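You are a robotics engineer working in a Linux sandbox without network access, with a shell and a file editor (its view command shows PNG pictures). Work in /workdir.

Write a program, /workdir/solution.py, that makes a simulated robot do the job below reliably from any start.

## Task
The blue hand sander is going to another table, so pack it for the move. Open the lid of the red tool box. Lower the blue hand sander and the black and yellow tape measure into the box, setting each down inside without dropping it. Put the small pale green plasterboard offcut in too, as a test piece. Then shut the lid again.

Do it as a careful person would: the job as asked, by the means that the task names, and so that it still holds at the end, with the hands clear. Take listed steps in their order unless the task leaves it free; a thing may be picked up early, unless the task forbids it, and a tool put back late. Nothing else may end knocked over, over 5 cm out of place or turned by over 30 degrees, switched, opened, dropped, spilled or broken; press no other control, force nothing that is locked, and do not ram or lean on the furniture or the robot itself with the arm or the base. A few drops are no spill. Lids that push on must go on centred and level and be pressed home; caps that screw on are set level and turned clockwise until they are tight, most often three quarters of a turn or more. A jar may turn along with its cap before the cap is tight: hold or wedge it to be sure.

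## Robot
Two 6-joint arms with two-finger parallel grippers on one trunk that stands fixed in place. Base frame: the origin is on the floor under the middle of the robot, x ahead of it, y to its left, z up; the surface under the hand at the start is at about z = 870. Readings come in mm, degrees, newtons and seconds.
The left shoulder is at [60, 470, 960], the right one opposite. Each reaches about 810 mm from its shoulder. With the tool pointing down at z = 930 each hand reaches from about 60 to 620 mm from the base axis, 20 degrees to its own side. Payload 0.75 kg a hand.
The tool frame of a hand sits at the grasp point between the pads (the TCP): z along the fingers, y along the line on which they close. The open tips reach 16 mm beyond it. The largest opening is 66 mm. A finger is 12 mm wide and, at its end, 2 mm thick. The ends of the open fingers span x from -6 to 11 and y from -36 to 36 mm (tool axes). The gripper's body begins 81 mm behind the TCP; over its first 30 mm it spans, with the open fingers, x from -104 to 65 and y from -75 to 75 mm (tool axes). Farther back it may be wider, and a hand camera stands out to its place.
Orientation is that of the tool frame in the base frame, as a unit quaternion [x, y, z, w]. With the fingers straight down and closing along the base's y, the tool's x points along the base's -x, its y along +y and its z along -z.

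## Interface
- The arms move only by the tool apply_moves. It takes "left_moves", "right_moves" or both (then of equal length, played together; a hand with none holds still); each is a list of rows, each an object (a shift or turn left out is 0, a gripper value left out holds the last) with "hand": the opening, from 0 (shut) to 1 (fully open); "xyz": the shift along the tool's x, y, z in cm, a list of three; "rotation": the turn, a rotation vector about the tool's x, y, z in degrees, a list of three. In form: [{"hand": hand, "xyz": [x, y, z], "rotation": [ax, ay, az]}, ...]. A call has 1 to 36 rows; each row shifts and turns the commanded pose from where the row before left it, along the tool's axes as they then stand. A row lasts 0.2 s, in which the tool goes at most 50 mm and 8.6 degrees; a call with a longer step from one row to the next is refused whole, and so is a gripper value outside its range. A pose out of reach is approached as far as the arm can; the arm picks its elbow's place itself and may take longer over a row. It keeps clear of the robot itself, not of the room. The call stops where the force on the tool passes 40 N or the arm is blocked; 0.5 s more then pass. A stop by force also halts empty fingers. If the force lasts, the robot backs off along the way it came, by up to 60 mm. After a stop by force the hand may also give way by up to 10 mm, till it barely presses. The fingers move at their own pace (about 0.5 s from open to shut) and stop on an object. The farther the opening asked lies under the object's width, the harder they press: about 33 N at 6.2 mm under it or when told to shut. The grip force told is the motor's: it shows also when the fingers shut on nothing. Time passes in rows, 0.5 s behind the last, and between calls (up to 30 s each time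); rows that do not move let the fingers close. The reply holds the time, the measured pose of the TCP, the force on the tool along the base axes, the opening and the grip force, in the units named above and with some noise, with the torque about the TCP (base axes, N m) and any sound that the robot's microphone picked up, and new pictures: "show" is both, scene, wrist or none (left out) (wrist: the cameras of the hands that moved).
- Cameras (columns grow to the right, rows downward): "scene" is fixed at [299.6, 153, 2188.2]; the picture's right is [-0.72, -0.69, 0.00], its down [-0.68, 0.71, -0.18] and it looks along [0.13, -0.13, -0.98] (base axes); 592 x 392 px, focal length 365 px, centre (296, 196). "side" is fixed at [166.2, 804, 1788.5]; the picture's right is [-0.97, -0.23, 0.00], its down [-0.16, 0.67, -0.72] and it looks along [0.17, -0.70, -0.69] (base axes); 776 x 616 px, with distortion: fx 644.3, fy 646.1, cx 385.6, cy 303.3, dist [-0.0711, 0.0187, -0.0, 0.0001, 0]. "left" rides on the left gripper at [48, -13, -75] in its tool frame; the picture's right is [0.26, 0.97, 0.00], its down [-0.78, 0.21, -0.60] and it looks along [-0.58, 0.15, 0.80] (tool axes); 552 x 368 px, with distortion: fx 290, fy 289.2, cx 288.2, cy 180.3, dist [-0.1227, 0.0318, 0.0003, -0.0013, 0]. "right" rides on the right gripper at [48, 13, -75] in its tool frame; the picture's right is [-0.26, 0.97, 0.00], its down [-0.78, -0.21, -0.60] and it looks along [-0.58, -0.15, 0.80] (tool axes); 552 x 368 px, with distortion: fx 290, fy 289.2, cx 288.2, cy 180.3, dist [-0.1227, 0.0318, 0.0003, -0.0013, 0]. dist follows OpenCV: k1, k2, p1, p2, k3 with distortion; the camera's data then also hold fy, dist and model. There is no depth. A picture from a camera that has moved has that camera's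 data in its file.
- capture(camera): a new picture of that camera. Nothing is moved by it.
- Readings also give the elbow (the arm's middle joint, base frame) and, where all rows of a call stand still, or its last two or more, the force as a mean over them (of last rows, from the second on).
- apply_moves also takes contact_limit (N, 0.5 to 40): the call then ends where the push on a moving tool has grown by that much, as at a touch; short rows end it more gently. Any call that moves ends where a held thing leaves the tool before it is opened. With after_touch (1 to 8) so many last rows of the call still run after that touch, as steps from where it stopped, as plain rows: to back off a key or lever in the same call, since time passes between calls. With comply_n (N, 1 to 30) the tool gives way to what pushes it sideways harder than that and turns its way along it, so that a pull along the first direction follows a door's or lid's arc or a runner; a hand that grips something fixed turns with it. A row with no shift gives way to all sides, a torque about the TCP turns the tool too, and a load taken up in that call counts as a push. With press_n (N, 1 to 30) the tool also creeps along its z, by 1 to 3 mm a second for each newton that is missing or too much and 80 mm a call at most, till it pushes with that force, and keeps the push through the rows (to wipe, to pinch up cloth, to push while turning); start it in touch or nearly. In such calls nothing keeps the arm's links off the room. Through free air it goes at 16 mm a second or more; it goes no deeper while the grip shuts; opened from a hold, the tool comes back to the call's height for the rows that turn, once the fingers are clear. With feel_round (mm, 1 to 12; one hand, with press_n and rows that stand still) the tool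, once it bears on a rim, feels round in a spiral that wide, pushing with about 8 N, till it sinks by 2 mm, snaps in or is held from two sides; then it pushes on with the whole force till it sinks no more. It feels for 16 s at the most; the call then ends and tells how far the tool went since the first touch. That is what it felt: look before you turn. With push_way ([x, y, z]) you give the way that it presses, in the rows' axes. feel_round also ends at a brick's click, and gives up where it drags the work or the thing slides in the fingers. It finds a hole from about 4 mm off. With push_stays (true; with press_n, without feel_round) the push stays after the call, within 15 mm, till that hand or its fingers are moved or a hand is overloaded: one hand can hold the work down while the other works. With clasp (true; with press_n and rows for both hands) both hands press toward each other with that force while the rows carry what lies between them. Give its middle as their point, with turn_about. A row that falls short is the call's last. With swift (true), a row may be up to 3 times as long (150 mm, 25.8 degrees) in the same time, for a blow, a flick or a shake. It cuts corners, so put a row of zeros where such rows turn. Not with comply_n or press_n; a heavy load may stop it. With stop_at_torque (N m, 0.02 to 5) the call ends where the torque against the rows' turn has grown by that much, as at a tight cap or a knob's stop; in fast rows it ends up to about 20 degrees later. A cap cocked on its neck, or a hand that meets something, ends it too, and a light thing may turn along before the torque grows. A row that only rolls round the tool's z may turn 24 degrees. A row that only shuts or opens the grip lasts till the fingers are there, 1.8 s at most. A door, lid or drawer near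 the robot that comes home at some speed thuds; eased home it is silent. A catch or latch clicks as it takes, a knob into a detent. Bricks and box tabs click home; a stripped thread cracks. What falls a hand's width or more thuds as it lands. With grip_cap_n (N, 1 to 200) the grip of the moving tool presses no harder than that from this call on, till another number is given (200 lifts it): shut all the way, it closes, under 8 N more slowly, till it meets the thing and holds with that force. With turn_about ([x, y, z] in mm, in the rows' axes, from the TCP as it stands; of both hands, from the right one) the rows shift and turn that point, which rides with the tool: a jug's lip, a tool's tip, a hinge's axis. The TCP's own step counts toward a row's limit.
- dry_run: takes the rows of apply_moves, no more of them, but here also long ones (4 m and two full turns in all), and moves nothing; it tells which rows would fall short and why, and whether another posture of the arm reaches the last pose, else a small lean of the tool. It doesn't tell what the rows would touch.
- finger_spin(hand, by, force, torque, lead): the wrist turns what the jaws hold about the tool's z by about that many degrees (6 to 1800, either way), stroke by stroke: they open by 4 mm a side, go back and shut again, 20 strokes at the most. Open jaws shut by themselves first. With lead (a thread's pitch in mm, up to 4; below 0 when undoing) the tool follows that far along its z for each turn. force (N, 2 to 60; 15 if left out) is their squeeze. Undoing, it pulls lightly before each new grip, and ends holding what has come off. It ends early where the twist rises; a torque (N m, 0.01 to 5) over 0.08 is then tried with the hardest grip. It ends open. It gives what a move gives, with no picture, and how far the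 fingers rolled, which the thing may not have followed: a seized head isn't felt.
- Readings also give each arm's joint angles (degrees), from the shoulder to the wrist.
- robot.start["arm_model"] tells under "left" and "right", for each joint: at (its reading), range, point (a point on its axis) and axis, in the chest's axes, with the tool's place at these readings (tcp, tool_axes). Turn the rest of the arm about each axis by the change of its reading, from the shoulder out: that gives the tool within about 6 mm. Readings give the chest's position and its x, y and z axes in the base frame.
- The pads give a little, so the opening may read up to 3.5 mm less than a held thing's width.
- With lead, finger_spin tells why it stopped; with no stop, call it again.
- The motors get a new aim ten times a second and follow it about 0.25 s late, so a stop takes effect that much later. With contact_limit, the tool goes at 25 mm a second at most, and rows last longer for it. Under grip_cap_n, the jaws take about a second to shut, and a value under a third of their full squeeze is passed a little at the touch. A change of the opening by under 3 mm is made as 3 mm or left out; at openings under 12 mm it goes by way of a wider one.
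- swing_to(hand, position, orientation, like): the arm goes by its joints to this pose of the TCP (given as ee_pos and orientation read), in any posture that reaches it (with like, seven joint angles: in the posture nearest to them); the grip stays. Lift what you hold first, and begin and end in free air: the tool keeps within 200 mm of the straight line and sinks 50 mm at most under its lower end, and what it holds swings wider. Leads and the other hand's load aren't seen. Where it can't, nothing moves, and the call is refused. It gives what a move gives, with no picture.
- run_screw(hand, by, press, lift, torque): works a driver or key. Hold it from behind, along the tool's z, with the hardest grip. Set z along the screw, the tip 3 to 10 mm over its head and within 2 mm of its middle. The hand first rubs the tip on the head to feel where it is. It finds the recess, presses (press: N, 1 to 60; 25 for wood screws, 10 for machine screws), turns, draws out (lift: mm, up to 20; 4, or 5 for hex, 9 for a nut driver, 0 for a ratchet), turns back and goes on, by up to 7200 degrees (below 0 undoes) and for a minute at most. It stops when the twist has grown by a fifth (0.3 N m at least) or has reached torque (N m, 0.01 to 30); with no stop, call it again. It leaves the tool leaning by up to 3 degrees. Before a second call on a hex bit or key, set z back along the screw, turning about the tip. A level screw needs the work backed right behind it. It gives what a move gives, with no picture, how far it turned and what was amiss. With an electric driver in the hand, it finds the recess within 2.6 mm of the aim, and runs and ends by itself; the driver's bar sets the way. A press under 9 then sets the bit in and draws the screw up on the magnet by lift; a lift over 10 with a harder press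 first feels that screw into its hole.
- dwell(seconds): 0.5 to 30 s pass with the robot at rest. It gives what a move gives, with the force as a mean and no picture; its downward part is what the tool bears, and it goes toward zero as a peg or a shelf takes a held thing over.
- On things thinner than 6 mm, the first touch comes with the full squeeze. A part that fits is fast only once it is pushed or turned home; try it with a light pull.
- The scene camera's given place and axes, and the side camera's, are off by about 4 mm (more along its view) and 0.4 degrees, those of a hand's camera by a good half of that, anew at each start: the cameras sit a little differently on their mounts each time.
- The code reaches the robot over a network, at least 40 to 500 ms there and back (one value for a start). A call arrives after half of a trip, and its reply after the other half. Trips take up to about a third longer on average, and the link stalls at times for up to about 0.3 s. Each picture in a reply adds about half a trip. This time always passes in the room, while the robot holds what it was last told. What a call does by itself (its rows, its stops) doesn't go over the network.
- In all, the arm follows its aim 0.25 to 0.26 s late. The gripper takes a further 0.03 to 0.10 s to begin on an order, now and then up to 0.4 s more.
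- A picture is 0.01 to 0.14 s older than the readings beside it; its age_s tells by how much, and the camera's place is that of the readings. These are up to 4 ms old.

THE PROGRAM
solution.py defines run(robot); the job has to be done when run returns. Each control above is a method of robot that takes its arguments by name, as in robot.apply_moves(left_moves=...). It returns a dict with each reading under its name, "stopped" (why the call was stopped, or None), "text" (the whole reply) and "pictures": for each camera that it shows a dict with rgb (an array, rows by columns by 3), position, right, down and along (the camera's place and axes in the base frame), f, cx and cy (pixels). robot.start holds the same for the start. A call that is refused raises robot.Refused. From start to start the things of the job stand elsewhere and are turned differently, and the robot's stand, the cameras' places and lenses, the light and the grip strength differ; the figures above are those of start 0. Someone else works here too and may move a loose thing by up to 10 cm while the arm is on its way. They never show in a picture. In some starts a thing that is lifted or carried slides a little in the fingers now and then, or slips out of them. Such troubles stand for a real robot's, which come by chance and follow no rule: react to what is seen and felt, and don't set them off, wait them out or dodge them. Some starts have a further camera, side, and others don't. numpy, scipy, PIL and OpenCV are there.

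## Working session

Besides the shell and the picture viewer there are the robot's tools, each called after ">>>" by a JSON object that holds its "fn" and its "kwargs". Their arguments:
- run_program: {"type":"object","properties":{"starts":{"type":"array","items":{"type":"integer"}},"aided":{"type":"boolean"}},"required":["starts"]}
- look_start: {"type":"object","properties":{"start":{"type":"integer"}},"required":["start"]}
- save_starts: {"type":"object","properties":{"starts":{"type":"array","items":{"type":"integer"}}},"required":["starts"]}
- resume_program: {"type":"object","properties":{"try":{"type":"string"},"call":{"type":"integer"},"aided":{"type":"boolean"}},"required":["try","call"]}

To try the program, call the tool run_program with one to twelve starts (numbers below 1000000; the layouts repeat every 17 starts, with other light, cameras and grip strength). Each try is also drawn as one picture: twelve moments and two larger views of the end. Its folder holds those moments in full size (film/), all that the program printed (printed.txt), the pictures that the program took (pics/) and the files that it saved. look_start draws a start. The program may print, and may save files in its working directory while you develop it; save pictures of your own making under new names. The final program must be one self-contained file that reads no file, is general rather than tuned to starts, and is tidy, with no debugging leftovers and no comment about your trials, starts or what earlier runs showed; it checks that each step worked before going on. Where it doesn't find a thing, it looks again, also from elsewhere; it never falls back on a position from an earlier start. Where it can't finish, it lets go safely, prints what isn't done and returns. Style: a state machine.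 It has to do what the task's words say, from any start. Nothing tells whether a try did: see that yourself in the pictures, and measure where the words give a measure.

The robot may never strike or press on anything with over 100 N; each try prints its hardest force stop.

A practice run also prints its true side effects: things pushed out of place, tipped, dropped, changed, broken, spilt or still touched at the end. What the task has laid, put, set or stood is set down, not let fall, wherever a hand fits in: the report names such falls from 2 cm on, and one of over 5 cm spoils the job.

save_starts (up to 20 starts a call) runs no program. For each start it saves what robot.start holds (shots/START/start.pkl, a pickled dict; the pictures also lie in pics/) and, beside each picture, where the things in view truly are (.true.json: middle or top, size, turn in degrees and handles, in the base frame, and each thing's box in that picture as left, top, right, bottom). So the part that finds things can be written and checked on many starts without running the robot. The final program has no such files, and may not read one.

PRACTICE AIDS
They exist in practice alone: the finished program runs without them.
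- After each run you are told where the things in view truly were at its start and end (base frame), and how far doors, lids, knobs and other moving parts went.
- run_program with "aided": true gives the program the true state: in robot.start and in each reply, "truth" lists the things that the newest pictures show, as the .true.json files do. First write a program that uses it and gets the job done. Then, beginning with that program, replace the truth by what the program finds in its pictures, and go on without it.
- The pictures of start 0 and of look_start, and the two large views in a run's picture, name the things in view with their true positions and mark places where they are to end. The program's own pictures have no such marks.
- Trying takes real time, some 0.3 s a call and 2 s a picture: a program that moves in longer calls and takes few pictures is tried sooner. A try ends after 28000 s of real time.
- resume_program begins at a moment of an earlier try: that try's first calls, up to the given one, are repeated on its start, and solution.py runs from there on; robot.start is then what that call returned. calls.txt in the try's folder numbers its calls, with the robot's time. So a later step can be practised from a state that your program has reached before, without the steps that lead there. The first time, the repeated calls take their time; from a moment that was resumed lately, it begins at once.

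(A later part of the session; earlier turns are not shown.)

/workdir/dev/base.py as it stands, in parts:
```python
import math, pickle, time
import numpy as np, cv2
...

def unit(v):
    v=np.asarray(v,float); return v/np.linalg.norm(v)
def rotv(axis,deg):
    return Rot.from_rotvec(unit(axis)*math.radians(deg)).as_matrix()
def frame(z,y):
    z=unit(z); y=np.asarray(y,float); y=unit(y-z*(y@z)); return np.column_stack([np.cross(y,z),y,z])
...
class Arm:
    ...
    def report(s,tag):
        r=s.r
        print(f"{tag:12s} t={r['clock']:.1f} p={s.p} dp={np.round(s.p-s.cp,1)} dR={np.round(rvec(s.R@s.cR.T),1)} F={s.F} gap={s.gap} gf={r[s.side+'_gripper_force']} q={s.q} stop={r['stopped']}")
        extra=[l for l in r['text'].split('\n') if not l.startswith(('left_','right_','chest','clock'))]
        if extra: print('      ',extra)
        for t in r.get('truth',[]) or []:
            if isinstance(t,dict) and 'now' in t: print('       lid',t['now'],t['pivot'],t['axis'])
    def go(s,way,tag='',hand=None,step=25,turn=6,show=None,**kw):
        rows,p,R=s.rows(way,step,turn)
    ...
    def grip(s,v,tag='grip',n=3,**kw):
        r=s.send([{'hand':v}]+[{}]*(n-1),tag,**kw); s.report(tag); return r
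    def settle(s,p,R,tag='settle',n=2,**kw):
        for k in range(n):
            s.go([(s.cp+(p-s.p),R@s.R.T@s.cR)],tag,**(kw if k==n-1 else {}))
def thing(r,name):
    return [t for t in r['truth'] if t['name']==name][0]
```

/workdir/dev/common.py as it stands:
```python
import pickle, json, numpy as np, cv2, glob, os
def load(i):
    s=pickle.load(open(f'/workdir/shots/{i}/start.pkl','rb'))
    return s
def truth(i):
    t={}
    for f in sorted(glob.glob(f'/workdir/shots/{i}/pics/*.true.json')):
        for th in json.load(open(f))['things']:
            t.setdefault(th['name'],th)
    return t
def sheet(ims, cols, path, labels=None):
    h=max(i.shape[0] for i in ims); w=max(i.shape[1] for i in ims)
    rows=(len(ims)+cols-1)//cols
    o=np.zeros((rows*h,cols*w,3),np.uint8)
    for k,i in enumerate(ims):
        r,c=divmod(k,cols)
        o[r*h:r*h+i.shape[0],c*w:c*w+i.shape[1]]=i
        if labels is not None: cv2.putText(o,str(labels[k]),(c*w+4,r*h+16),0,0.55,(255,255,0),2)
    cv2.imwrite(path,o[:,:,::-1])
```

```bash
cd /workdir; cat >> dev/common.py <<'E'
def imr(p): return cv2.imread(p)[:,:,::-1]
def project(pic,P,R=None,t=None):
    P=np.atleast_2d(np.asarray(P,float))
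    M=np.array([pic['right'],pic['down'],pic['along']]) if R is None else R.T
    c=(P-(np.array(pic['position']) if t is None else t))@M.T
    x,y=c[:,0]/c[:,2],c[:,1]/c[:,2]
    d=pic.get('dist')
    if d is not None:
        r2=x*x+y*y; k=1+d[0]*r2+d[1]*r2*r2
        x,y=x*k+2*d[2]*x*y+d[3]*(r2+2*x*x), y*k+d[2]*(r2+2*y*y)+2*d[3]*x*y
    return np.column_stack([pic['cx']+pic['f']*x,pic['cy']+pic.get('fy',pic['f'])*y])
E
cat > dev/show.py <<'E'
import sys; sys.path.insert(0,'/workdir/dev')
from common import *
# usage: show.py out cols scale files...
out,cols,sc=sys.argv[1],int(sys.argv[2]),float(sys.argv[3])
fs=sys.argv[4:]
sheet([cv2.resize(imr(f),None,fx=sc,fy=sc,interpolation=cv2.INTER_CUBIC if sc>1 else cv2.INTER_AREA) for f in fs],cols,f'/workdir/view/{out}.png',[f.replace('runs/','').replace('/pics','').replace('.png','') for f in fs])
E
python3 dev/show.py a 2 1.5 runs/002_start4/pics/00{4,8}_right.png runs/002_start4/pics/008_scene.png runs/002_start4/pics/009_side.png
```

```text
(no output)
```

View /workdir/view/a.png

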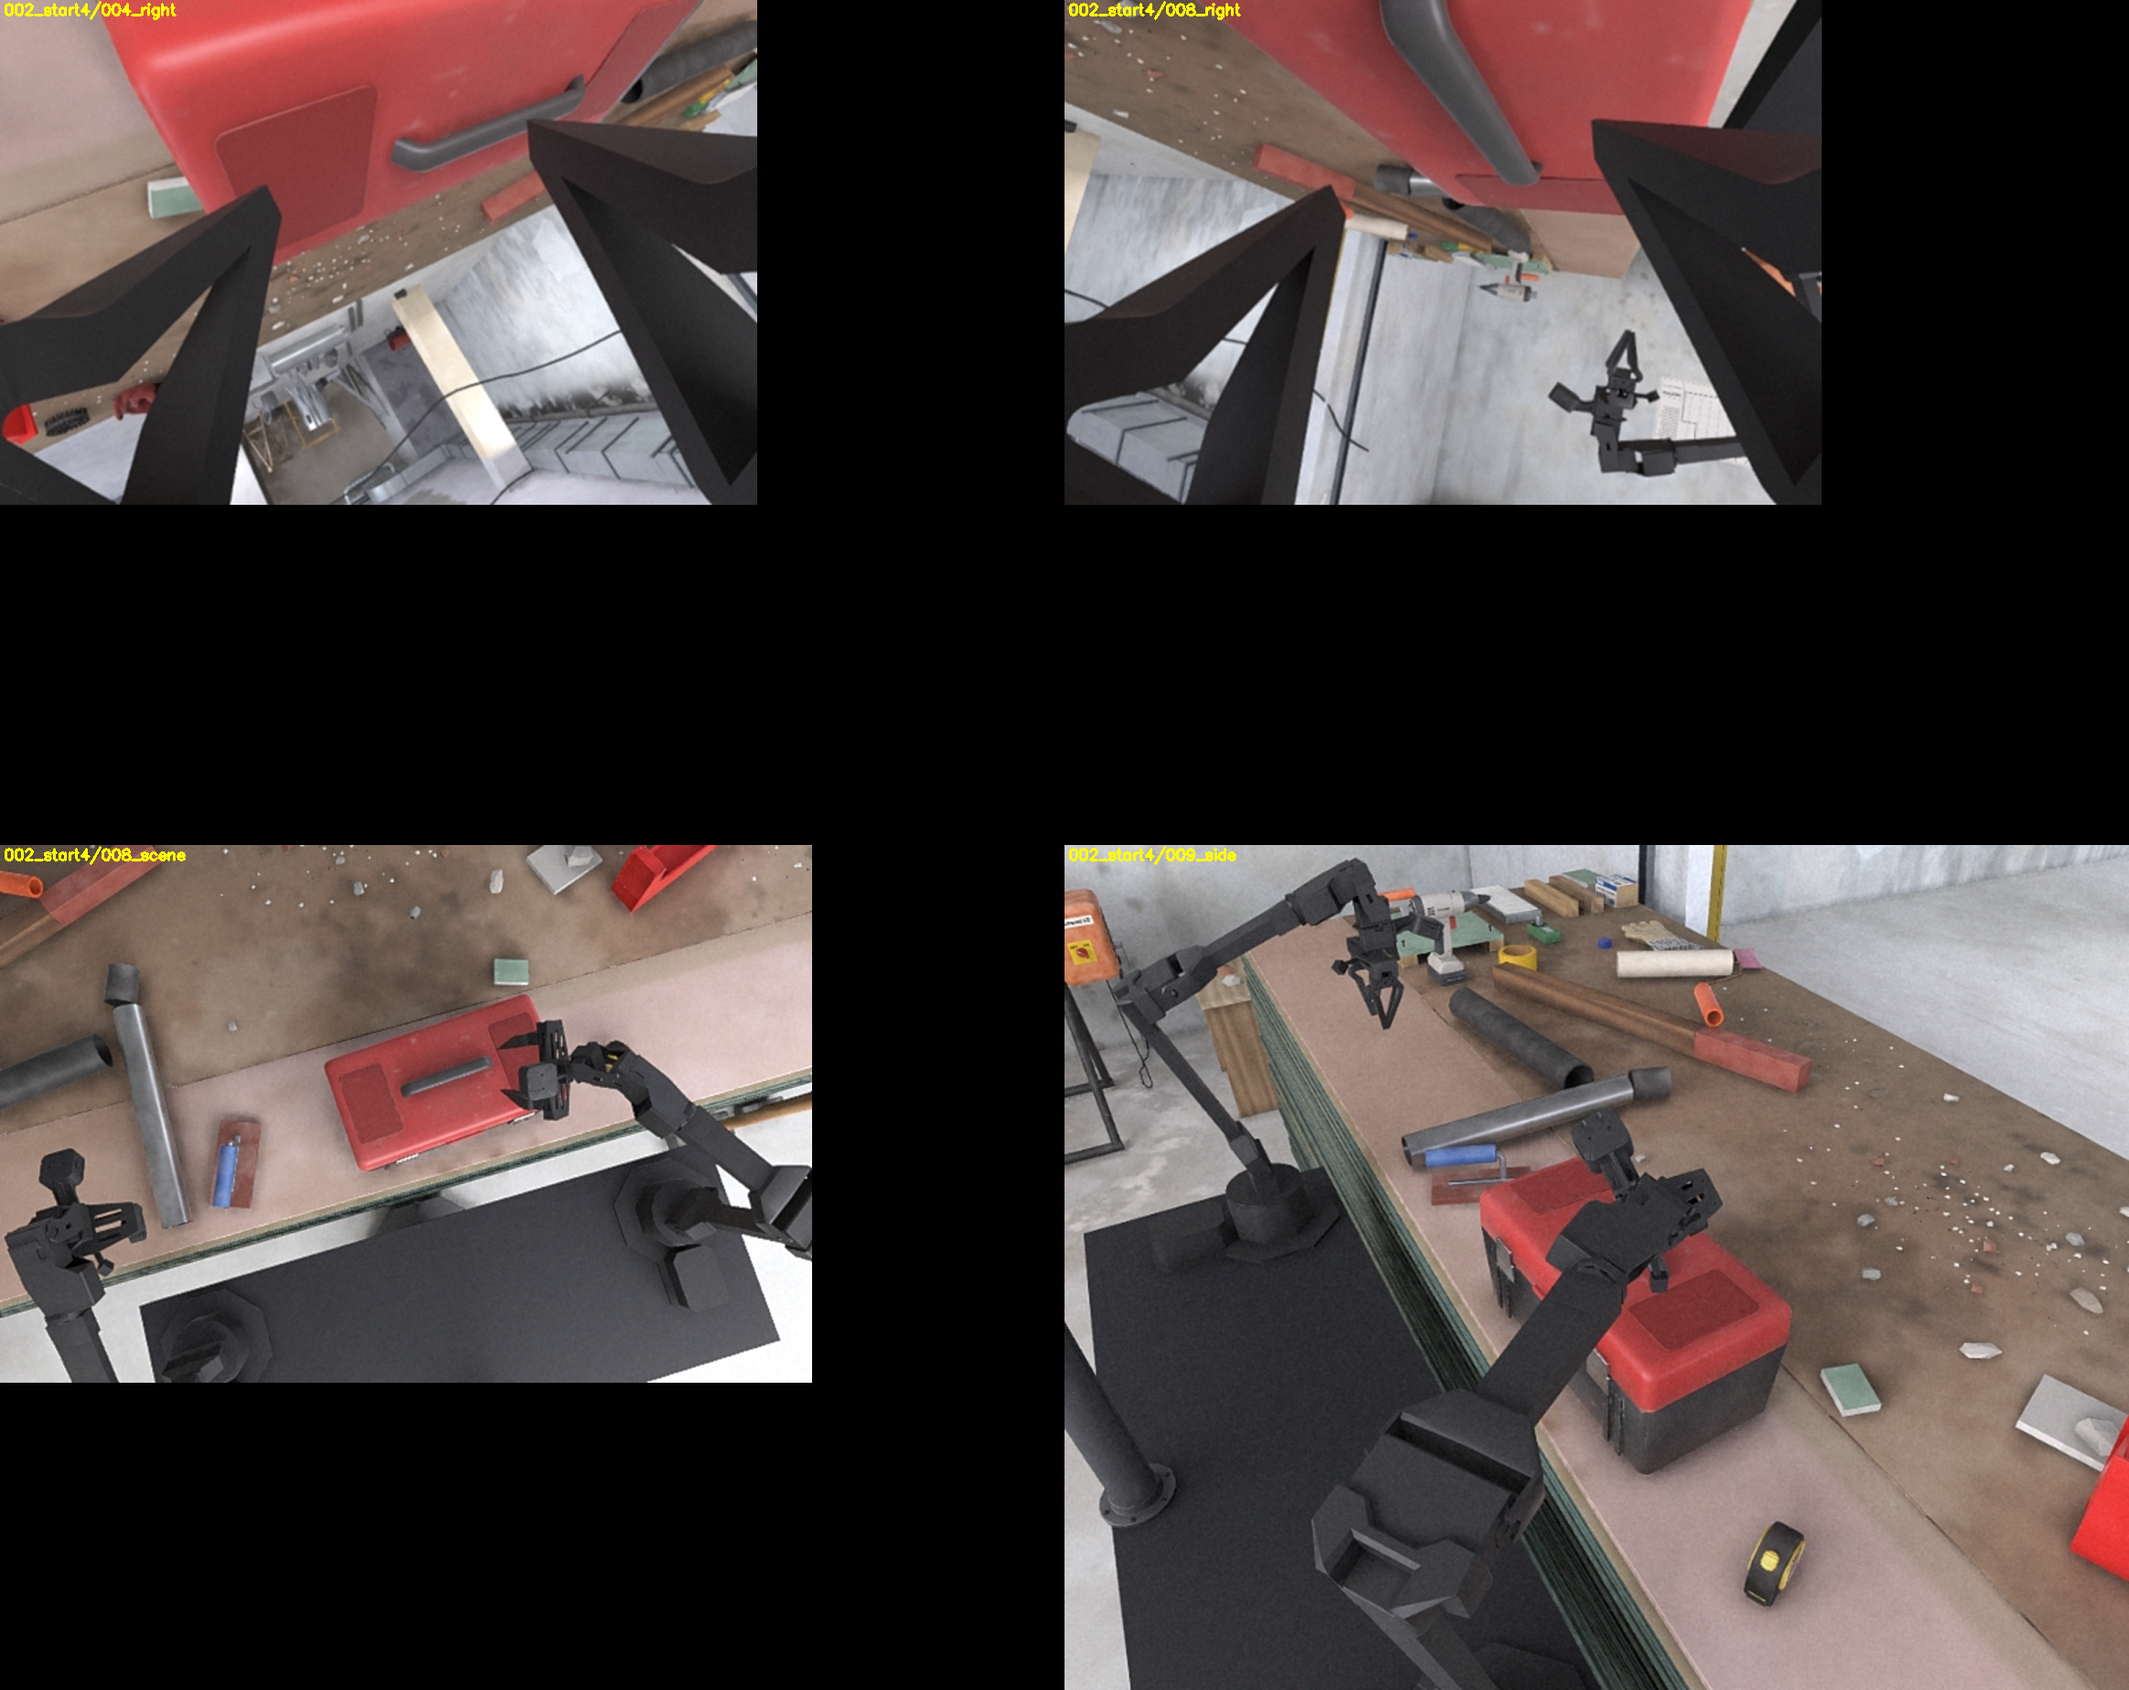

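```bash
cd /workdir; sed -i 's/^import math, pickle, time/import math, pickle, time/; s/^def unit(v):/np.set_printoptions(suppress=True,linewidth=200,precision=2)\ndef unit(v):/' dev/base.py
python3 - <<'E'
s=open('/workdir/dev/base.py').read()
s=s.replace("""        if extra: print('      ',extra)
        for t in r.get('truth',[]) or []:
            if isinstance(t,dict) and 'now' in t: print('       lid',t['now'],t['pivot'],t['axis'])
""","""        extra=[l for l in extra if 'joints allow' not in l]
        for t in r.get('truth',[]) or []:
            if isinstance(t,dict) and 'now' in t: extra+=['lid',t['now'],t['pivot']]
        print(*extra)
""").replace("""stop={r['stopped']}")""","""stop={r['stopped']}",end=' ')""").replace(""" q={s.q}""","")
open('/workdir/dev/base.py','w').write(s)
E
cat > dev/e2.py <<'E'
def run(robot):
    log=[]
    try: body(robot,log)
    finally: pickle.dump((robot.start,log),open('log.pkl','wb'))
def body(robot,log):
    A=Arm(robot,'right',log)
    lid=thing(robot.start,"fitter's tool box lid")
    ax=unit(lid['axis']); up=np.array([0,0,1.]); fw=np.cross(ax,up); H=np.array(lid['pivot'])
    def L(a,b,c): return H+fw*a+ax*b+up*c
    R=frame(fw*0.25+ax*0.7-up*0.7,-fw)
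    G=L(-107,-35,76)
    A.go([(G-R[:,2]*70+up*40,R)],'pre0')
    A.go([(G-R[:,2]*50,R)],'pre',show='both')
    A.go([(G,R)],'at',step=10)
    A.settle(G,R,n=1,show='both')
    A.grip(0.0,show='both')
    P0,R0=A.cp,A.cR
    for a in (5,10,15,20,25,30):
        Q=rotv(ax,a)
        A.go([(H+Q@(P0-H),Q@R0)],f'lift{a}',step=5,turn=2,show='both' if a in(15,30) else None)
    log.append(('cap','',robot.capture(camera='side')))
    A.grip(1.0,show='both')
    A.go([(A.cp,A.cR)],'still',show='both')
    A.go([(A.cp-A.cR[:,2]*60,A.cR)],'back',show='both')
    log.append(('cap','',robot.capture(camera='side')))
E
cat dev/base.py dev/e2.py > solution.py
```

```text
(no output)
```

>>> {"fn": "run_program", "kwargs": {"starts": [4], "aided": true}}

```text
start 4: the program ran to its end; ended at 23 s after 16 calls; force stops 0; side effects: none; picture: runs/003_start4/film.png
truly, at the start (base frame, mm): fitter's tool box lid middle [411.0, -89.0, 1037.0], turned to -0.0 degrees (shut 0.0, open 105.0); hand sander middle [391.0, 343.0, 911.0], turned -21.0 degrees; fitter's tool box middle [412.0, -89.0, 931.0], turned -87.0 degrees; tape measure middle [383.0, -456.0, 903.0], turned -154.0 degrees; plasterboard offcut middle [624.0, -307.0, 880.0], turned -107.0 degrees; steel pipe middle [527.0, 472.0, 902.0], turned -90.0 degrees
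truly, at the end (base frame, mm): fitter's tool box lid middle [415.0, -87.0, 1037.0], turned to -0.0 degrees (shut 0.0, open 105.0); hand sander middle [391.0, 343.0, 911.0], turned -21.0 degrees; fitter's tool box middle [416.0, -87.0, 931.0], turned -87.0 degrees; tape measure middle [383.0, -456.0, 903.0], turned -154.0 degrees; plasterboard offcut middle [624.0, -307.0, 880.0], turned -107.0 degrees; steel pipe middle [527.0, 472.0, 902.0], turned -90.0 degrees; plaster crumb middle [809.0, -150.0, 879.0], turned -40.0 degrees
truly, parts that move: fitter's tool box lid turns from 0 (shut) to 105 (open) degrees: -0 at the start, -0 to 25.3 on the way, -0 at the end
pre0         t=4.1 p=[ 397.2 -176.2 1153.6] dp=[-1.9 -2.9 -4.4] dR=[-0.8  0.1 -0.3] F=[-10.6  -6.6  -6.2] gap=66.0 gf=0.1 stop=None lid -0.0 [518.0, -83.0, 994.0]
pre          t=5.3 p=[ 403.7 -161.5 1108.6] dp=[ 0.6 -2.2  4.3] dR=[-0.3 -0.7 -0.2] F=[ 0.  -1.2  6.2] gap=66.0 gf=0.0 stop=None lid -0.0 [518.0, -83.0, 994.0]
at           t=7.4 p=[ 412.8 -124.7 1074. ] dp=[-0.5 -0.4  4. ] dR=[ 0.1 -0.3 -0.4] F=[-8.7 -7.3  2.1] gap=65.8 gf=0.0 stop=None lid -0.0 [518.0, -82.0, 994.0]
settle       t=8.3 p=[ 412.7 -122.8 1073.9] dp=[-1.1  1.2  7.9] dR=[ 0.6 -0.3 -0.7] F=[-8.2 -4.6  4.4] gap=65.8 gf=0.0 stop=None lid -0.0 [518.0, -82.0, 994.0]
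grip         t=10.1 p=[ 412.3 -122.3 1069.3] dp=[-1.5  1.7  3.3] dR=[-0.  -0.1  0.1] F=[-4.5 -2.9  4.2] gap=23.2 gf=33.1 stop=None lid -0.0 [519.0, -82.0, 994.0]
lift5        t=11.5 p=[ 413.6 -121.8 1069.2] dp=[-6.8  1.8 -5.8] dR=[-1.2 -0.9  1.7] F=[-17.8  -9.   -8.5] gap=22.8 gf=32.9 stop=None lid 0.3 [519.0, -82.0, 994.0]
lift10       t=12.8 p=[ 421.5 -120.9 1078.2] dp=[-6.4  2.2 -5.2] dR=[-1.4 -0.4  1.6] F=[-18.9  -6.9  -8.2] gap=22.8 gf=32.7 stop=None lid 5.3 [520.0, -82.0, 994.0]
lift15       t=14.1 p=[ 429.5 -120.4 1086.6] dp=[-6.5  2.3 -4.5] dR=[-1.  -0.3  1.6] F=[-20.6  -8.4  -8.1] gap=22.8 gf=32.7 stop=None lid 10.5 [520.0, -82.0, 994.0]
lift20       t=15.5 p=[ 438.9 -119.1 1093.5] dp=[-5.9  3.  -4.6] dR=[-1.2 -0.4  1.6] F=[-21.   -9.4  -9.5] gap=22.8 gf=32.6 stop=None lid 15.1 [521.0, -82.0, 994.0]
lift25       t=16.8 p=[ 448.4 -118.5 1100.5] dp=[-5.7  3.1 -3.8] dR=[-1.  -0.1  1.4] F=[-22.8 -11.7 -10.1] gap=22.8 gf=33.1 stop=None lid 20.4 [522.0, -81.0, 994.0]
lift30       t=18.0 p=[ 458.2 -117.6 1106.1] dp=[-5.8  3.4 -3.5] dR=[-0.9 -0.4  1.3] F=[-24.7 -10.   -9.8] gap=22.8 gf=33.2 stop=None lid 25.2 [522.0, -81.0, 994.0]
grip         t=19.9 p=[ 462.8 -121.9 1106.7] dp=[-1.2 -0.9 -2.9] dR=[-0.9  0.2  0.2] F=[-17.7  -9.6  -6.3] gap=66.0 gf=0.0 stop=None heard: click lid -0.0 [522.0, -81.0, 994.0]
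still        t=21.0 p=[ 462.9 -121.8 1106.7] dp=[-1.1 -0.8 -2.9] dR=[-0.8 -0.   0.1] F=[-15.8  -7.9  -6.5] gap=66.0 gf=0.1 stop=None lid -0.0 [522.0, -81.0, 994.0]
back         t=22.4 p=[ 474.3 -159.  1150.2] dp=[-0.4  2.6 -2.2] dR=[-0.7 -0.3 -0.2] F=[-22.   -7.8 -12.8] gap=66.0 gf=0.1 stop=None lid -0.0 [522.0, -81.0, 994.0]
```

```bash
cd /workdir; ls runs/003_start4/pics | grep png | tr '\n' ' '; python3 - <<'E'
import sys; sys.path.insert(0,'dev')
from common import *
d='runs/003_start4/pics/'
a=imr(d+'012_side.png')[130:530,180:620]
ims=[imr(d+'004_right.png'),imr(d+'005_right.png'),imr(d+'011_right.png'),cv2.resize(a,None,fx=1,fy=1)]
sheet(ims,2,'view/a.png')
E
```

```text
000_left.png 000_right.png 000_scene.png 000_side.png 002_right.png 002_scene.png 004_right.png 004_scene.png 005_right.png 005_scene.png 008_right.png 008_scene.png 011_right.png 011_scene.png 012_side.png 013_right.png 013_scene.png 014_right.png 014_scene.png 015_right.png 015_scene.png 016_side.png 
```

View /workdir/view/a.png

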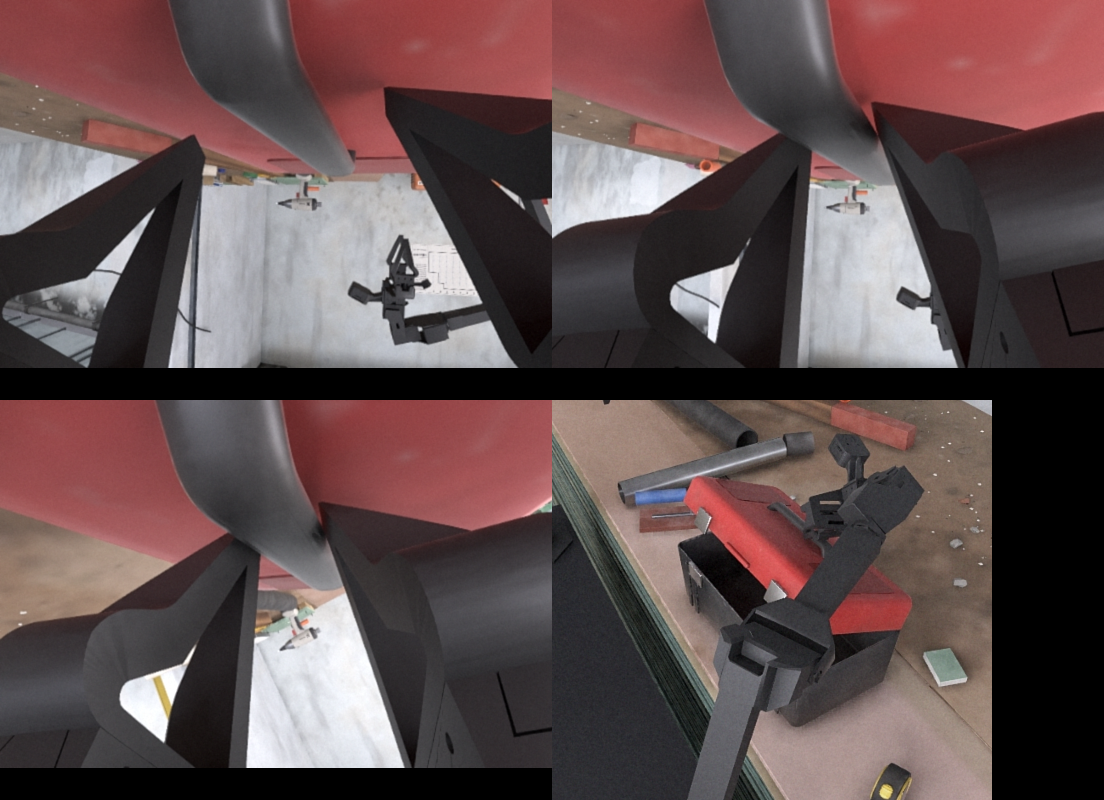

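```bash
cd /workdir
cat > dev/fitlid.py <<'E'
import sys; sys.path.insert(0,'/workdir/dev')
from common import *
from scipy.optimize import least_squares
from scipy import ndimage as ndi
from scipy.spatial.transform import Rotation as Rot
np.set_printoptions(suppress=True,linewidth=200,precision=2)
def rays(pic,uv):
    K=np.array([[pic['f'],0,pic['cx']],[0,pic.get('fy',pic['f']),pic['cy']],[0,0,1]])
    d=np.asarray(pic.get('dist',np.zeros(5)),float)
    return cv2.undistortPointsIter(np.asarray(uv,float).reshape(-1,1,2),K,d,None,None,(3,20,1e-9)).reshape(-1,2)
def redness(rgb):
    f=cv2.GaussianBlur(rgb.astype(np.float32),(0,0),0.6)
    return (f[...,0]-np.maximum(f[...,1],f[...,2]))/(f[...,0]+12)
def lidpts(a,b,h,rc,re):
    P=[]
    for e in np.radians([0,22.5,45,67.5,90]):
        for t in np.radians(np.arange(0,91,15)):
            r=rc-re+re*np.cos(e)
            P.append([b-rc+r*np.cos(t),a-rc+r*np.sin(t),h-re+re*np.sin(e)])
    for t in np.radians(np.arange(0,91,15)): P.append([b-rc+rc*np.cos(t),a-rc+rc*np.sin(t),0])
    P=np.array(P)
    return np.vstack([P*[sx,sy,1] for sx in(1,-1) for sy in (1,-1)])
def sd(q,p):
    h=q[cv2.convexHull(q.astype(np.float32),returnPoints=False)[:,0]]
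    e=np.roll(h,-1,0)-h; n=np.column_stack([e[:,1],-e[:,0]]); n/=np.linalg.norm(n,axis=1)[:,None]+1e-12
    d=(n*h).sum(1)
    if (n@h.mean(0)-d).max()>0: n,d=-n,-d
    return (p@n.T-d).max(1)
def boxframe(t):
    l=t["fitter's tool box lid"]; v=np.array(l['pivot'])-np.array(l['handles'][0]); a1=np.arctan2(v[1],v[0])
    a2=np.arctan2(-l['axis'][0],l['axis'][1]); a=(a1+a2)/2
    c=(np.array(l['pivot'])+np.array(l['handles'][0]))/2
    return np.array([c[0],c[1],994.]),Rot.from_rotvec([0,0,a]).as_matrix()
def outline(score,thr,seed):
    m=(score>thr).astype(np.uint8)
    n,lab=cv2.connectedComponents(m)
    x,y=np.round(seed).astype(int)
    w=lab[max(y-25,0):y+25,max(x-25,0):x+25]; k=np.bincount(w[w>0]).argmax()
    m=ndi.binary_fill_holes(lab==k)
    pts=[]
    for ax in (0,1):
        a=m[:-1] if ax==0 else m[:,:-1]; b=m[1:] if ax==0 else m[:,1:]
        yy,xx=np.nonzero(a!=b); s0=score[yy,xx]; s1=score[yy+(ax==0),xx+(ax==1)]
        f=np.clip((thr-s0)/(s1-s0+1e-9),0,1)
        pts.append(np.column_stack([xx+f*(ax==1),yy+f*(ax==0)]))
    return np.vstack(pts)
if __name__=='__main__':
    data=[]
    for i in range(17):
        s=load(i); c,R=boxframe(truth(i))
        for cam in ('scene','side'):
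            pic=s['pictures'][cam]; sc=redness(pic['rgb'])
            uv=outline(sc,0.40,project(pic,c+[0,0,50])[0])[::3]
            data.append((pic,c,R,rays(pic,uv+0.5)*pic['f'],i,cam))
    def res(x,D):
        pic,c,R,p,_,_=D
        P=lidpts(*x[:5])@R.T+c
        M=np.array([pic['right'],pic['down'],pic['along']])
        C=(P-pic['position'])@M.T
        q=C[:,:2]/C[:,2:]*pic['f']
        ca,sa=np.cos(x[7]/100),np.sin(x[7]/100); m=q.mean(0)
        q=(q-m)@np.array([[ca,sa],[-sa,ca]])+m+x[5:7]
        return sd(q,p)
    def allres(x): return np.concatenate([res(np.r_[x[:5],x[5+3*k:8+3*k]],D) for k,D in enumerate(data)])
    x=np.r_[200,100,55,20,15,np.zeros(3*len(data))]
    from scipy.sparse import lil_matrix
    ns=np.cumsum([0]+[len(D[3]) for D in data]); S=lil_matrix((ns[-1],len(x)))
    S[:,:5]=1
    for k in range(len(data)): S[ns[k]:ns[k+1],5+3*k:8+3*k]=1
    for fs in (3,0.5):
        x=least_squares(allres,x,loss='cauchy',f_scale=fs,jac_sparsity=S,diff_step=None,max_nfev=40).x
        print(x[:5],np.median(abs(allres(x))))
    print(x[5:].reshape(-1,6))
E
python3 dev/fitlid.py
```

```text
[197.62 102.11  53.93  12.71  15.1 ] 0.45879303838762553
[197.34 101.74  55.88  12.32  15.16] 0.31623681823449346
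[[ 1.52 -0.81  0.49  0.57 -4.15  0.62]
 [-0.05  2.6   0.3  -0.08  0.15 -0.36]
 [-1.34 -2.28  0.33 -0.83  0.09 -0.27]
 [-0.31 -0.23 -0.82  1.78  2.34  0.36]
 [-4.68  1.03 -0.09  1.82  0.74  0.28]
 [-2.83 -1.41  0.28  0.24 -1.16 -0.23]
 [-0.34  1.63 -0.42 -1.47  1.54  1.96]
 [ 3.02  2.57 -0.83  4.27 -2.08 -0.4 ]
 [-0.69 -0.95  0.29  0.11  0.78 -0.1 ]
 [-0.19 -1.99  0.86  2.86 -1.    0.09]
 [ 1.82 -4.81 -0.4   0.29  2.26 -0.19]
 [ 2.32 -3.24 -0.57  0.51 -1.56  0.27]
 [ 2.5  -1.12 -0.29  1.48 -1.15  0.07]
 [-4.98  1.94 -0.1  -3.67 -1.26 -0.18]
 [ 1.62 -0.93  0.15 -0.28  0.92 -0.08]
 [-1.04 -1.71  0.08 -1.78 -2.71  0.33]
 [-1.52  0.15 -0.55 -0.46 -1.81 -0.5 ]]
```

```bash
cd /workdir; cat > dev/e3.py <<'E'
def run(robot):
    log=[]
    try: body(robot,log)
    finally: pickle.dump((robot.start,log),open('log.pkl','wb'))
def body(robot,log):
    A=Arm(robot,'right',log); B=Arm(robot,'left',log)
    def side(): log.append(('cap','',robot.capture(camera='side')))
    lid=thing(robot.start,"fitter's tool box lid")
    ax=unit(lid['axis']); up=np.array([0,0,1.]); fw=np.cross(ax,up); H=np.array(lid['pivot'])
    def L(a,b,c): return H+fw*a+ax*b+up*c
    def lidp(al,rho,l,n): return H+rotv(ax,al)@(-fw*rho+ax*l+up*n)
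    def RB(beta): return frame(rotv(ax,-beta)@fw,ax)
    def Bpose(al,beta,depth=20,drop=6):
        R=RB(beta); return (lidp(al,207,199,0)+R[:,2]*depth+R[:,0]*drop,R)
    p,R=Bpose(12,0)
    B.go([(p-fw*90+up*100+ax*60,RB(-45))],'B0',show='wrist')
    B.go([(p-fw*90,R)],'B1',show='both')
    R=frame(fw*0.25+ax*0.7-up*0.7,-fw)
    G=L(-107,-35,80)
    A.go([(G-R[:,2]*70+up*40,R)],'pre0',show='wrist')
    A.go([(G-R[:,2]*50,R),(G,R)],'at',step=10)
    A.grip(0.0)
    P0,R0=A.cp,A.cR
    A.go([(H+rotv(ax,a)@(P0-H),rotv(ax,a)@R0) for a in range(2,26,2)],'lift',show='both')
    B.go([(B.cp,B.cR)],'B1',show='both')
    B.go([Bpose(14,0)],'Bin',step=8,show='both'); side()
    B.go([Bpose(a,0) for a in (16,18,20)],'Bup',step=8,show='both')
    A.grip(1.0,show='both')
    A.go([(A.cp-A.cR[:,2]*70+up*30,A.cR),(np.array([300,-470,1158.]),frame(-up,[0,1,0]))],'Aback',show='both')
    B.go([Bpose(a,0) for a in range(22,52,2)],'Bup',step=8,show='both'); side()
    B.grip(0.0,grip_cap_n=12,show='both')
    for a0,a1 in ((50,70),(70,85),(85,100),(100,106)):
        B.go([Bpose(a,-(a-50)*0.7) for a in range(a0+2,a1+1,2)],f'Bup{a1}',step=8,show='both')
    side()
    B.grip(1.0,show='both')
    B.go([(B.cp-B.cR[:,2]*80,B.cR)],'Bback',show='both'); side()
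    B.go([(L(-200,200,200),frame(fw*0.2-up-ax*0.3,ax))],'Blook',show='both'); side()
    A.go([(L(-150,-200,200),frame(fw*0.0-up+ax*0.1,ax-fw))],'Alook',show='both')
E
cat dev/base.py dev/e3.py > solution.py
```

```text
(no output)
```

>>> {"fn": "run_program", "kwargs": {"starts": [4], "aided": true}}

```text
start 4: the program ran to its end; ended at 58 s after 26 calls; force stops 2, the hardest at 40 N; side effects: none; picture: runs/004_start4/film.png
truly, at the start (base frame, mm): fitter's tool box lid middle [411.0, -89.0, 1037.0], turned to -0.0 degrees (shut 0.0, open 105.0); hand sander middle [391.0, 343.0, 911.0], turned -21.0 degrees; fitter's tool box middle [412.0, -89.0, 931.0], turned -87.0 degrees; tape measure middle [383.0, -456.0, 903.0], turned -154.0 degrees; plasterboard offcut middle [624.0, -307.0, 880.0], turned -107.0 degrees; steel pipe middle [527.0, 472.0, 902.0], turned -90.0 degrees
truly, at the end (base frame, mm): fitter's tool box lid middle [590.0, -74.0, 1087.0], turned to 105.0 degrees (shut 0.0, open 105.0); hand sander middle [391.0, 343.0, 911.0], turned -21.0 degrees; fitter's tool box middle [415.0, -84.0, 931.0], turned -87.0 degrees; tape measure middle [383.0, -456.0, 903.0], turned -154.0 degrees; plasterboard offcut middle [624.0, -307.0, 880.0], turned -107.0 degrees
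truly, parts that move: fitter's tool box lid turns from 0 (shut) to 105 (open) degrees: -0 at the start, -0 to 105 on the way, 105 at the end
up          t=33.6 p=[ 391.2  103.3 1125.3] dp=[ -2.   -5.6 -21.3] dR=[2.8 0.8 0.1] F=[-2.4 -0.3 -9.1] gap=66.0 gf=0.0 stop=None lid 45.0 [522.0, -81.0, 994.0]
grip         t=39.5 p=[ 392.5  101.6 1128.7] dp=[ -0.7  -7.3 -17.9] dR=[ 3.1  0.8 -0.4] F=[ 3.  -3.1 -0.5] gap=5.3 gf=14.2 stop=None lid 46.3 [522.0, -78.0, 994.0]
Bup70        t=42.3 p=[ 451.1  110.5 1164.4] dp=[ -2.2  -2.  -13.5] dR=[1.9 1.1 0.1] F=[ -9.3  18.  -12.7] gap=5.3 gf=13.9 stop=None lid 72.4 [517.0, -73.0, 995.0]
Bup85        t=44.6 p=[ 500.4  114.3 1172.5] dp=[  0.1  -1.  -13.8] dR=[ 2.   1.3 -0.1] F=[-13.3  21.5 -17.1] gap=5.1 gf=12.9 stop=None lid 89.1 [517.0, -74.0, 996.0]
Bup100       t=47.4 p=[ 552.6  115.3 1164.7] dp=[  1.1  -3.1 -17.5] dR=[ 2.3  1.8 -0.4] F=[ 3.9 -3.1  0.5] gap=5.1 gf=13.4 stop=stopped in row 8 (left hand): the force on the tool passed its limit at 40 N (the readings are from after the stop); the commanded pose is now the measured one stops so far: 1, the hardest at 40 N stopped in row 8 (left hand): the force on the tool passed its limit at 40 N (the readings are from after the stop); the commanded pose is now the measured one lid 104.3 [521.0, -78.0, 995.0]
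Bup106       t=48.7 p=[ 555.3  116.7 1162. ] dp=[-19.4  -3.1 -13.7] dR=[ 3.2 -2.4 -0.7] F=[ 12.2 -12.9  11.6] gap=5.1 gf=12.5 stop=stopped in row 3 (left hand): the force on the tool passed its limit at 40 N (the readings are from after the stop); the commanded pose is now the measured one stops so far: 2, the hardest at 40 N stopped in row 3 (left hand): the force on the tool passed its limit at 40 N (the readings are from after the stop); the commanded pose is now the measured one lid 105.0 [521.0, -77.0, 994.0]
grip         t=50.8 p=[ 554.8  116.4 1161.9] dp=[-0.5 -0.3 -0.1] dR=[-0.1  0.1  0.1] F=[-0.6  1.1 -1.1] gap=65.5 gf=0.0 stop=None stops so far: 2, the hardest at 40 N lid 105.0 [521.0, -78.0, 994.0]
Bback        t=52.4 p=[ 495.5  106.  1198.6] dp=[  4.2  -5.  -11.1] dR=[ 0.7  0.7 -0.1] F=[ 11.5 -14.3   5.7] gap=65.5 gf=0.0 stop=None stops so far: 2, the hardest at 40 N lid 105.0 [521.0, -78.0, 994.0]
Blook        t=55.0 p=[ 309.   101.3 1191.1] dp=[ 2.6 -3.4 -2.9] dR=[ 0.4 -0.7 -0. ] F=[ 12.2 -17.5  13.2] gap=65.5 gf=0.1 stop=None stops so far: 2, the hardest at 40 N lid 105.0 [521.0, -78.0, 994.0]
Alook        t=57.9 p=[ 381.9 -294.3 1190.4] dp=[ 1.7 -2.7 -3.6] dR=[-0.3  0.2 -0.7] F=[-13.1  -6.6 -13.8] gap=65.8 gf=0.0 stop=None stops so far: 2, the hardest at 40 N lid 105.0 [521.0, -78.0, 994.0]
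```

```bash
cd /workdir; cut -c1-190 runs/004_start4/printed.txt | head -14; ls runs/004_start4/pics | grep png | grep -v scene | tr '\n' ' '; python3 - <<'E'
import sys; sys.path.insert(0,'dev')
from common import *
d='runs/004_start4/pics/'
fs=sorted(glob.glob(d+'*_left.png'))[1:]
fs=[fs[i] for i in (0,1,2,3,4,5,6,7,8,11,12,13)]
sheet([imr(f) for f in fs],3,'view/a.png',[f[-12:] for f in fs])
fs=sorted(glob.glob(d+'*_side.png'))[1:]
sheet([imr(f)[60:500,60:620] for f in fs],3,'view/b.png',[f[-12:] for f in fs])
E
```

```text
B0           t=3.2 p=[ 230.  160. 1128.] dp=[-0.5  0.8 -3. ] dR=[ 0.7 -0.  -0.1] F=[ 0.5 12.5 -8.9] gap=66.0 gf=0.1 stop=None lid -0.0 [518.0, -83.0, 994.0]
B1           t=5.7 p=[ 235.1  100.2 1032. ] dp=[1.  0.9 1. ] dR=[0.4 0.1 0.1] F=[1.1 1.3 3.1] gap=66.0 gf=0.1 stop=None lid -0.0 [518.0, -83.0, 994.0]
pre0         t=9.9 p=[ 397.1 -176.  1158.6] dp=[-2.  -2.7 -3.4] dR=[-0.7  0.3 -0.2] F=[-10.3  -6.7  -6.9] gap=66.0 gf=0.1 stop=None lid -0.0 [518.0, -83.0, 994.0]
at           t=12.8 p=[ 411.9 -126.1 1074.2] dp=[-1.4 -1.8  0.2] dR=[-0.6  0.   0. ] F=[-8.3 -7.6 -1.2] gap=66.0 gf=0.1 stop=None lid -0.0 [518.0, -83.0, 994.0]
grip         t=14.5 p=[ 411.1 -124.6 1072.8] dp=[-2.2 -0.3 -1.2] dR=[-0.8 -0.2  0.6] F=[-6.7 -5.3  1.3] gap=23.5 gf=32.8 stop=None lid -0.0 [519.0, -82.0, 994.0]
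lift         t=17.6 p=[ 448.8 -120.6 1104.9] dp=[-6.2  1.2 -5.7] dR=[-1.2 -0.6  1.3] F=[-22.  -10.1 -10.3] gap=23.0 gf=33.6 stop=None lid 19.9 [522.0, -81.0, 994.0]
B1           t=18.6 p=[ 234.9  100.  1031. ] dp=[ 0.8  0.7 -0. ] dR=[ 0.7 -0.3  0.2] F=[-0.2  2.8  2.7] gap=66.0 gf=0.0 stop=None lid 20.0 [522.0, -81.0, 994.0]
Bin          t=21.9 p=[ 323.5  105.8 1030.6] dp=[-2.1  1.  -7.5] dR=[ 1.5 -0.2  0.3] F=[-2.2  8.8 -2.8] gap=66.0 gf=0.0 stop=None lid 20.1 [522.0, -81.0, 994.0]
Bup          t=23.5 p=[ 330.5  106.1 1043. ] dp=[ -1.4   0.9 -15.8] dR=[2.6 0.2 0.3] F=[-1.8  1.7 -7.8] gap=66.0 gf=0.1 stop=None lid 20.1 [522.0, -81.0, 994.0]
grip         t=25.2 p=[ 454.  -122.  1107.4] dp=[-1.  -0.2 -3.2] dR=[-0.7 -0.3 -0.1] F=[4.1 1.6 5.5] gap=65.8 gf=0.1 stop=None lid 17.2 [522.0, -81.0, 994.0]
Aback        t=29.8 p=[ 304.8 -468.  1155.4] dp=[ 4.8  2.  -2.6] dR=[0.2 0.3 0.3] F=[12.2  0.9  6.9] gap=65.8 gf=0.1 stop=None lid 17.5 [522.0, -81.0, 994.0]
Bup          t=33.6 p=[ 391.2  103.3 1125.3] dp=[ -2.   -5.6 -21.3] dR=[2.8 0.8 0.1] F=[-2.4 -0.3 -9.1] gap=66.0 gf=0.0 stop=None lid 45.0 [522.0, -81.0, 994.0]
grip         t=39.5 p=[ 392.5  101.6 1128.7] dp=[ -0.7  -7.3 -17.9] dR=[ 3.1  0.8 -0.4] F=[ 3.  -3.1 -0.5] gap=5.3 gf=14.2 stop=None lid 46.3 [522.0, -78.0, 994.0]
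Bup70        t=42.3 p=[ 451.1  110.5 1164.4] dp=[ -2.2  -2.  -13.5] dR=[1.9 1.1 0.1] F=[ -9.3  18.  -12.7] gap=5.3 gf=13.9 stop=None lid 72.4 [517.0, -73.0, 995.0]
000_left.png 000_right.png 000_side.png 001_left.png 002_left.png 003_right.png 007_right.png 008_left.png 009_left.png 010_side.png 011_left.png 012_right.png 013_right.png 014_left.png 015_side.png 016_left.png 017_left.png 018_left.png 019_left.png 020_left.png 021_side.png 022_left.png 023_left.png 024_side.png 025_left.png 026_side.png 027_right.png 
```

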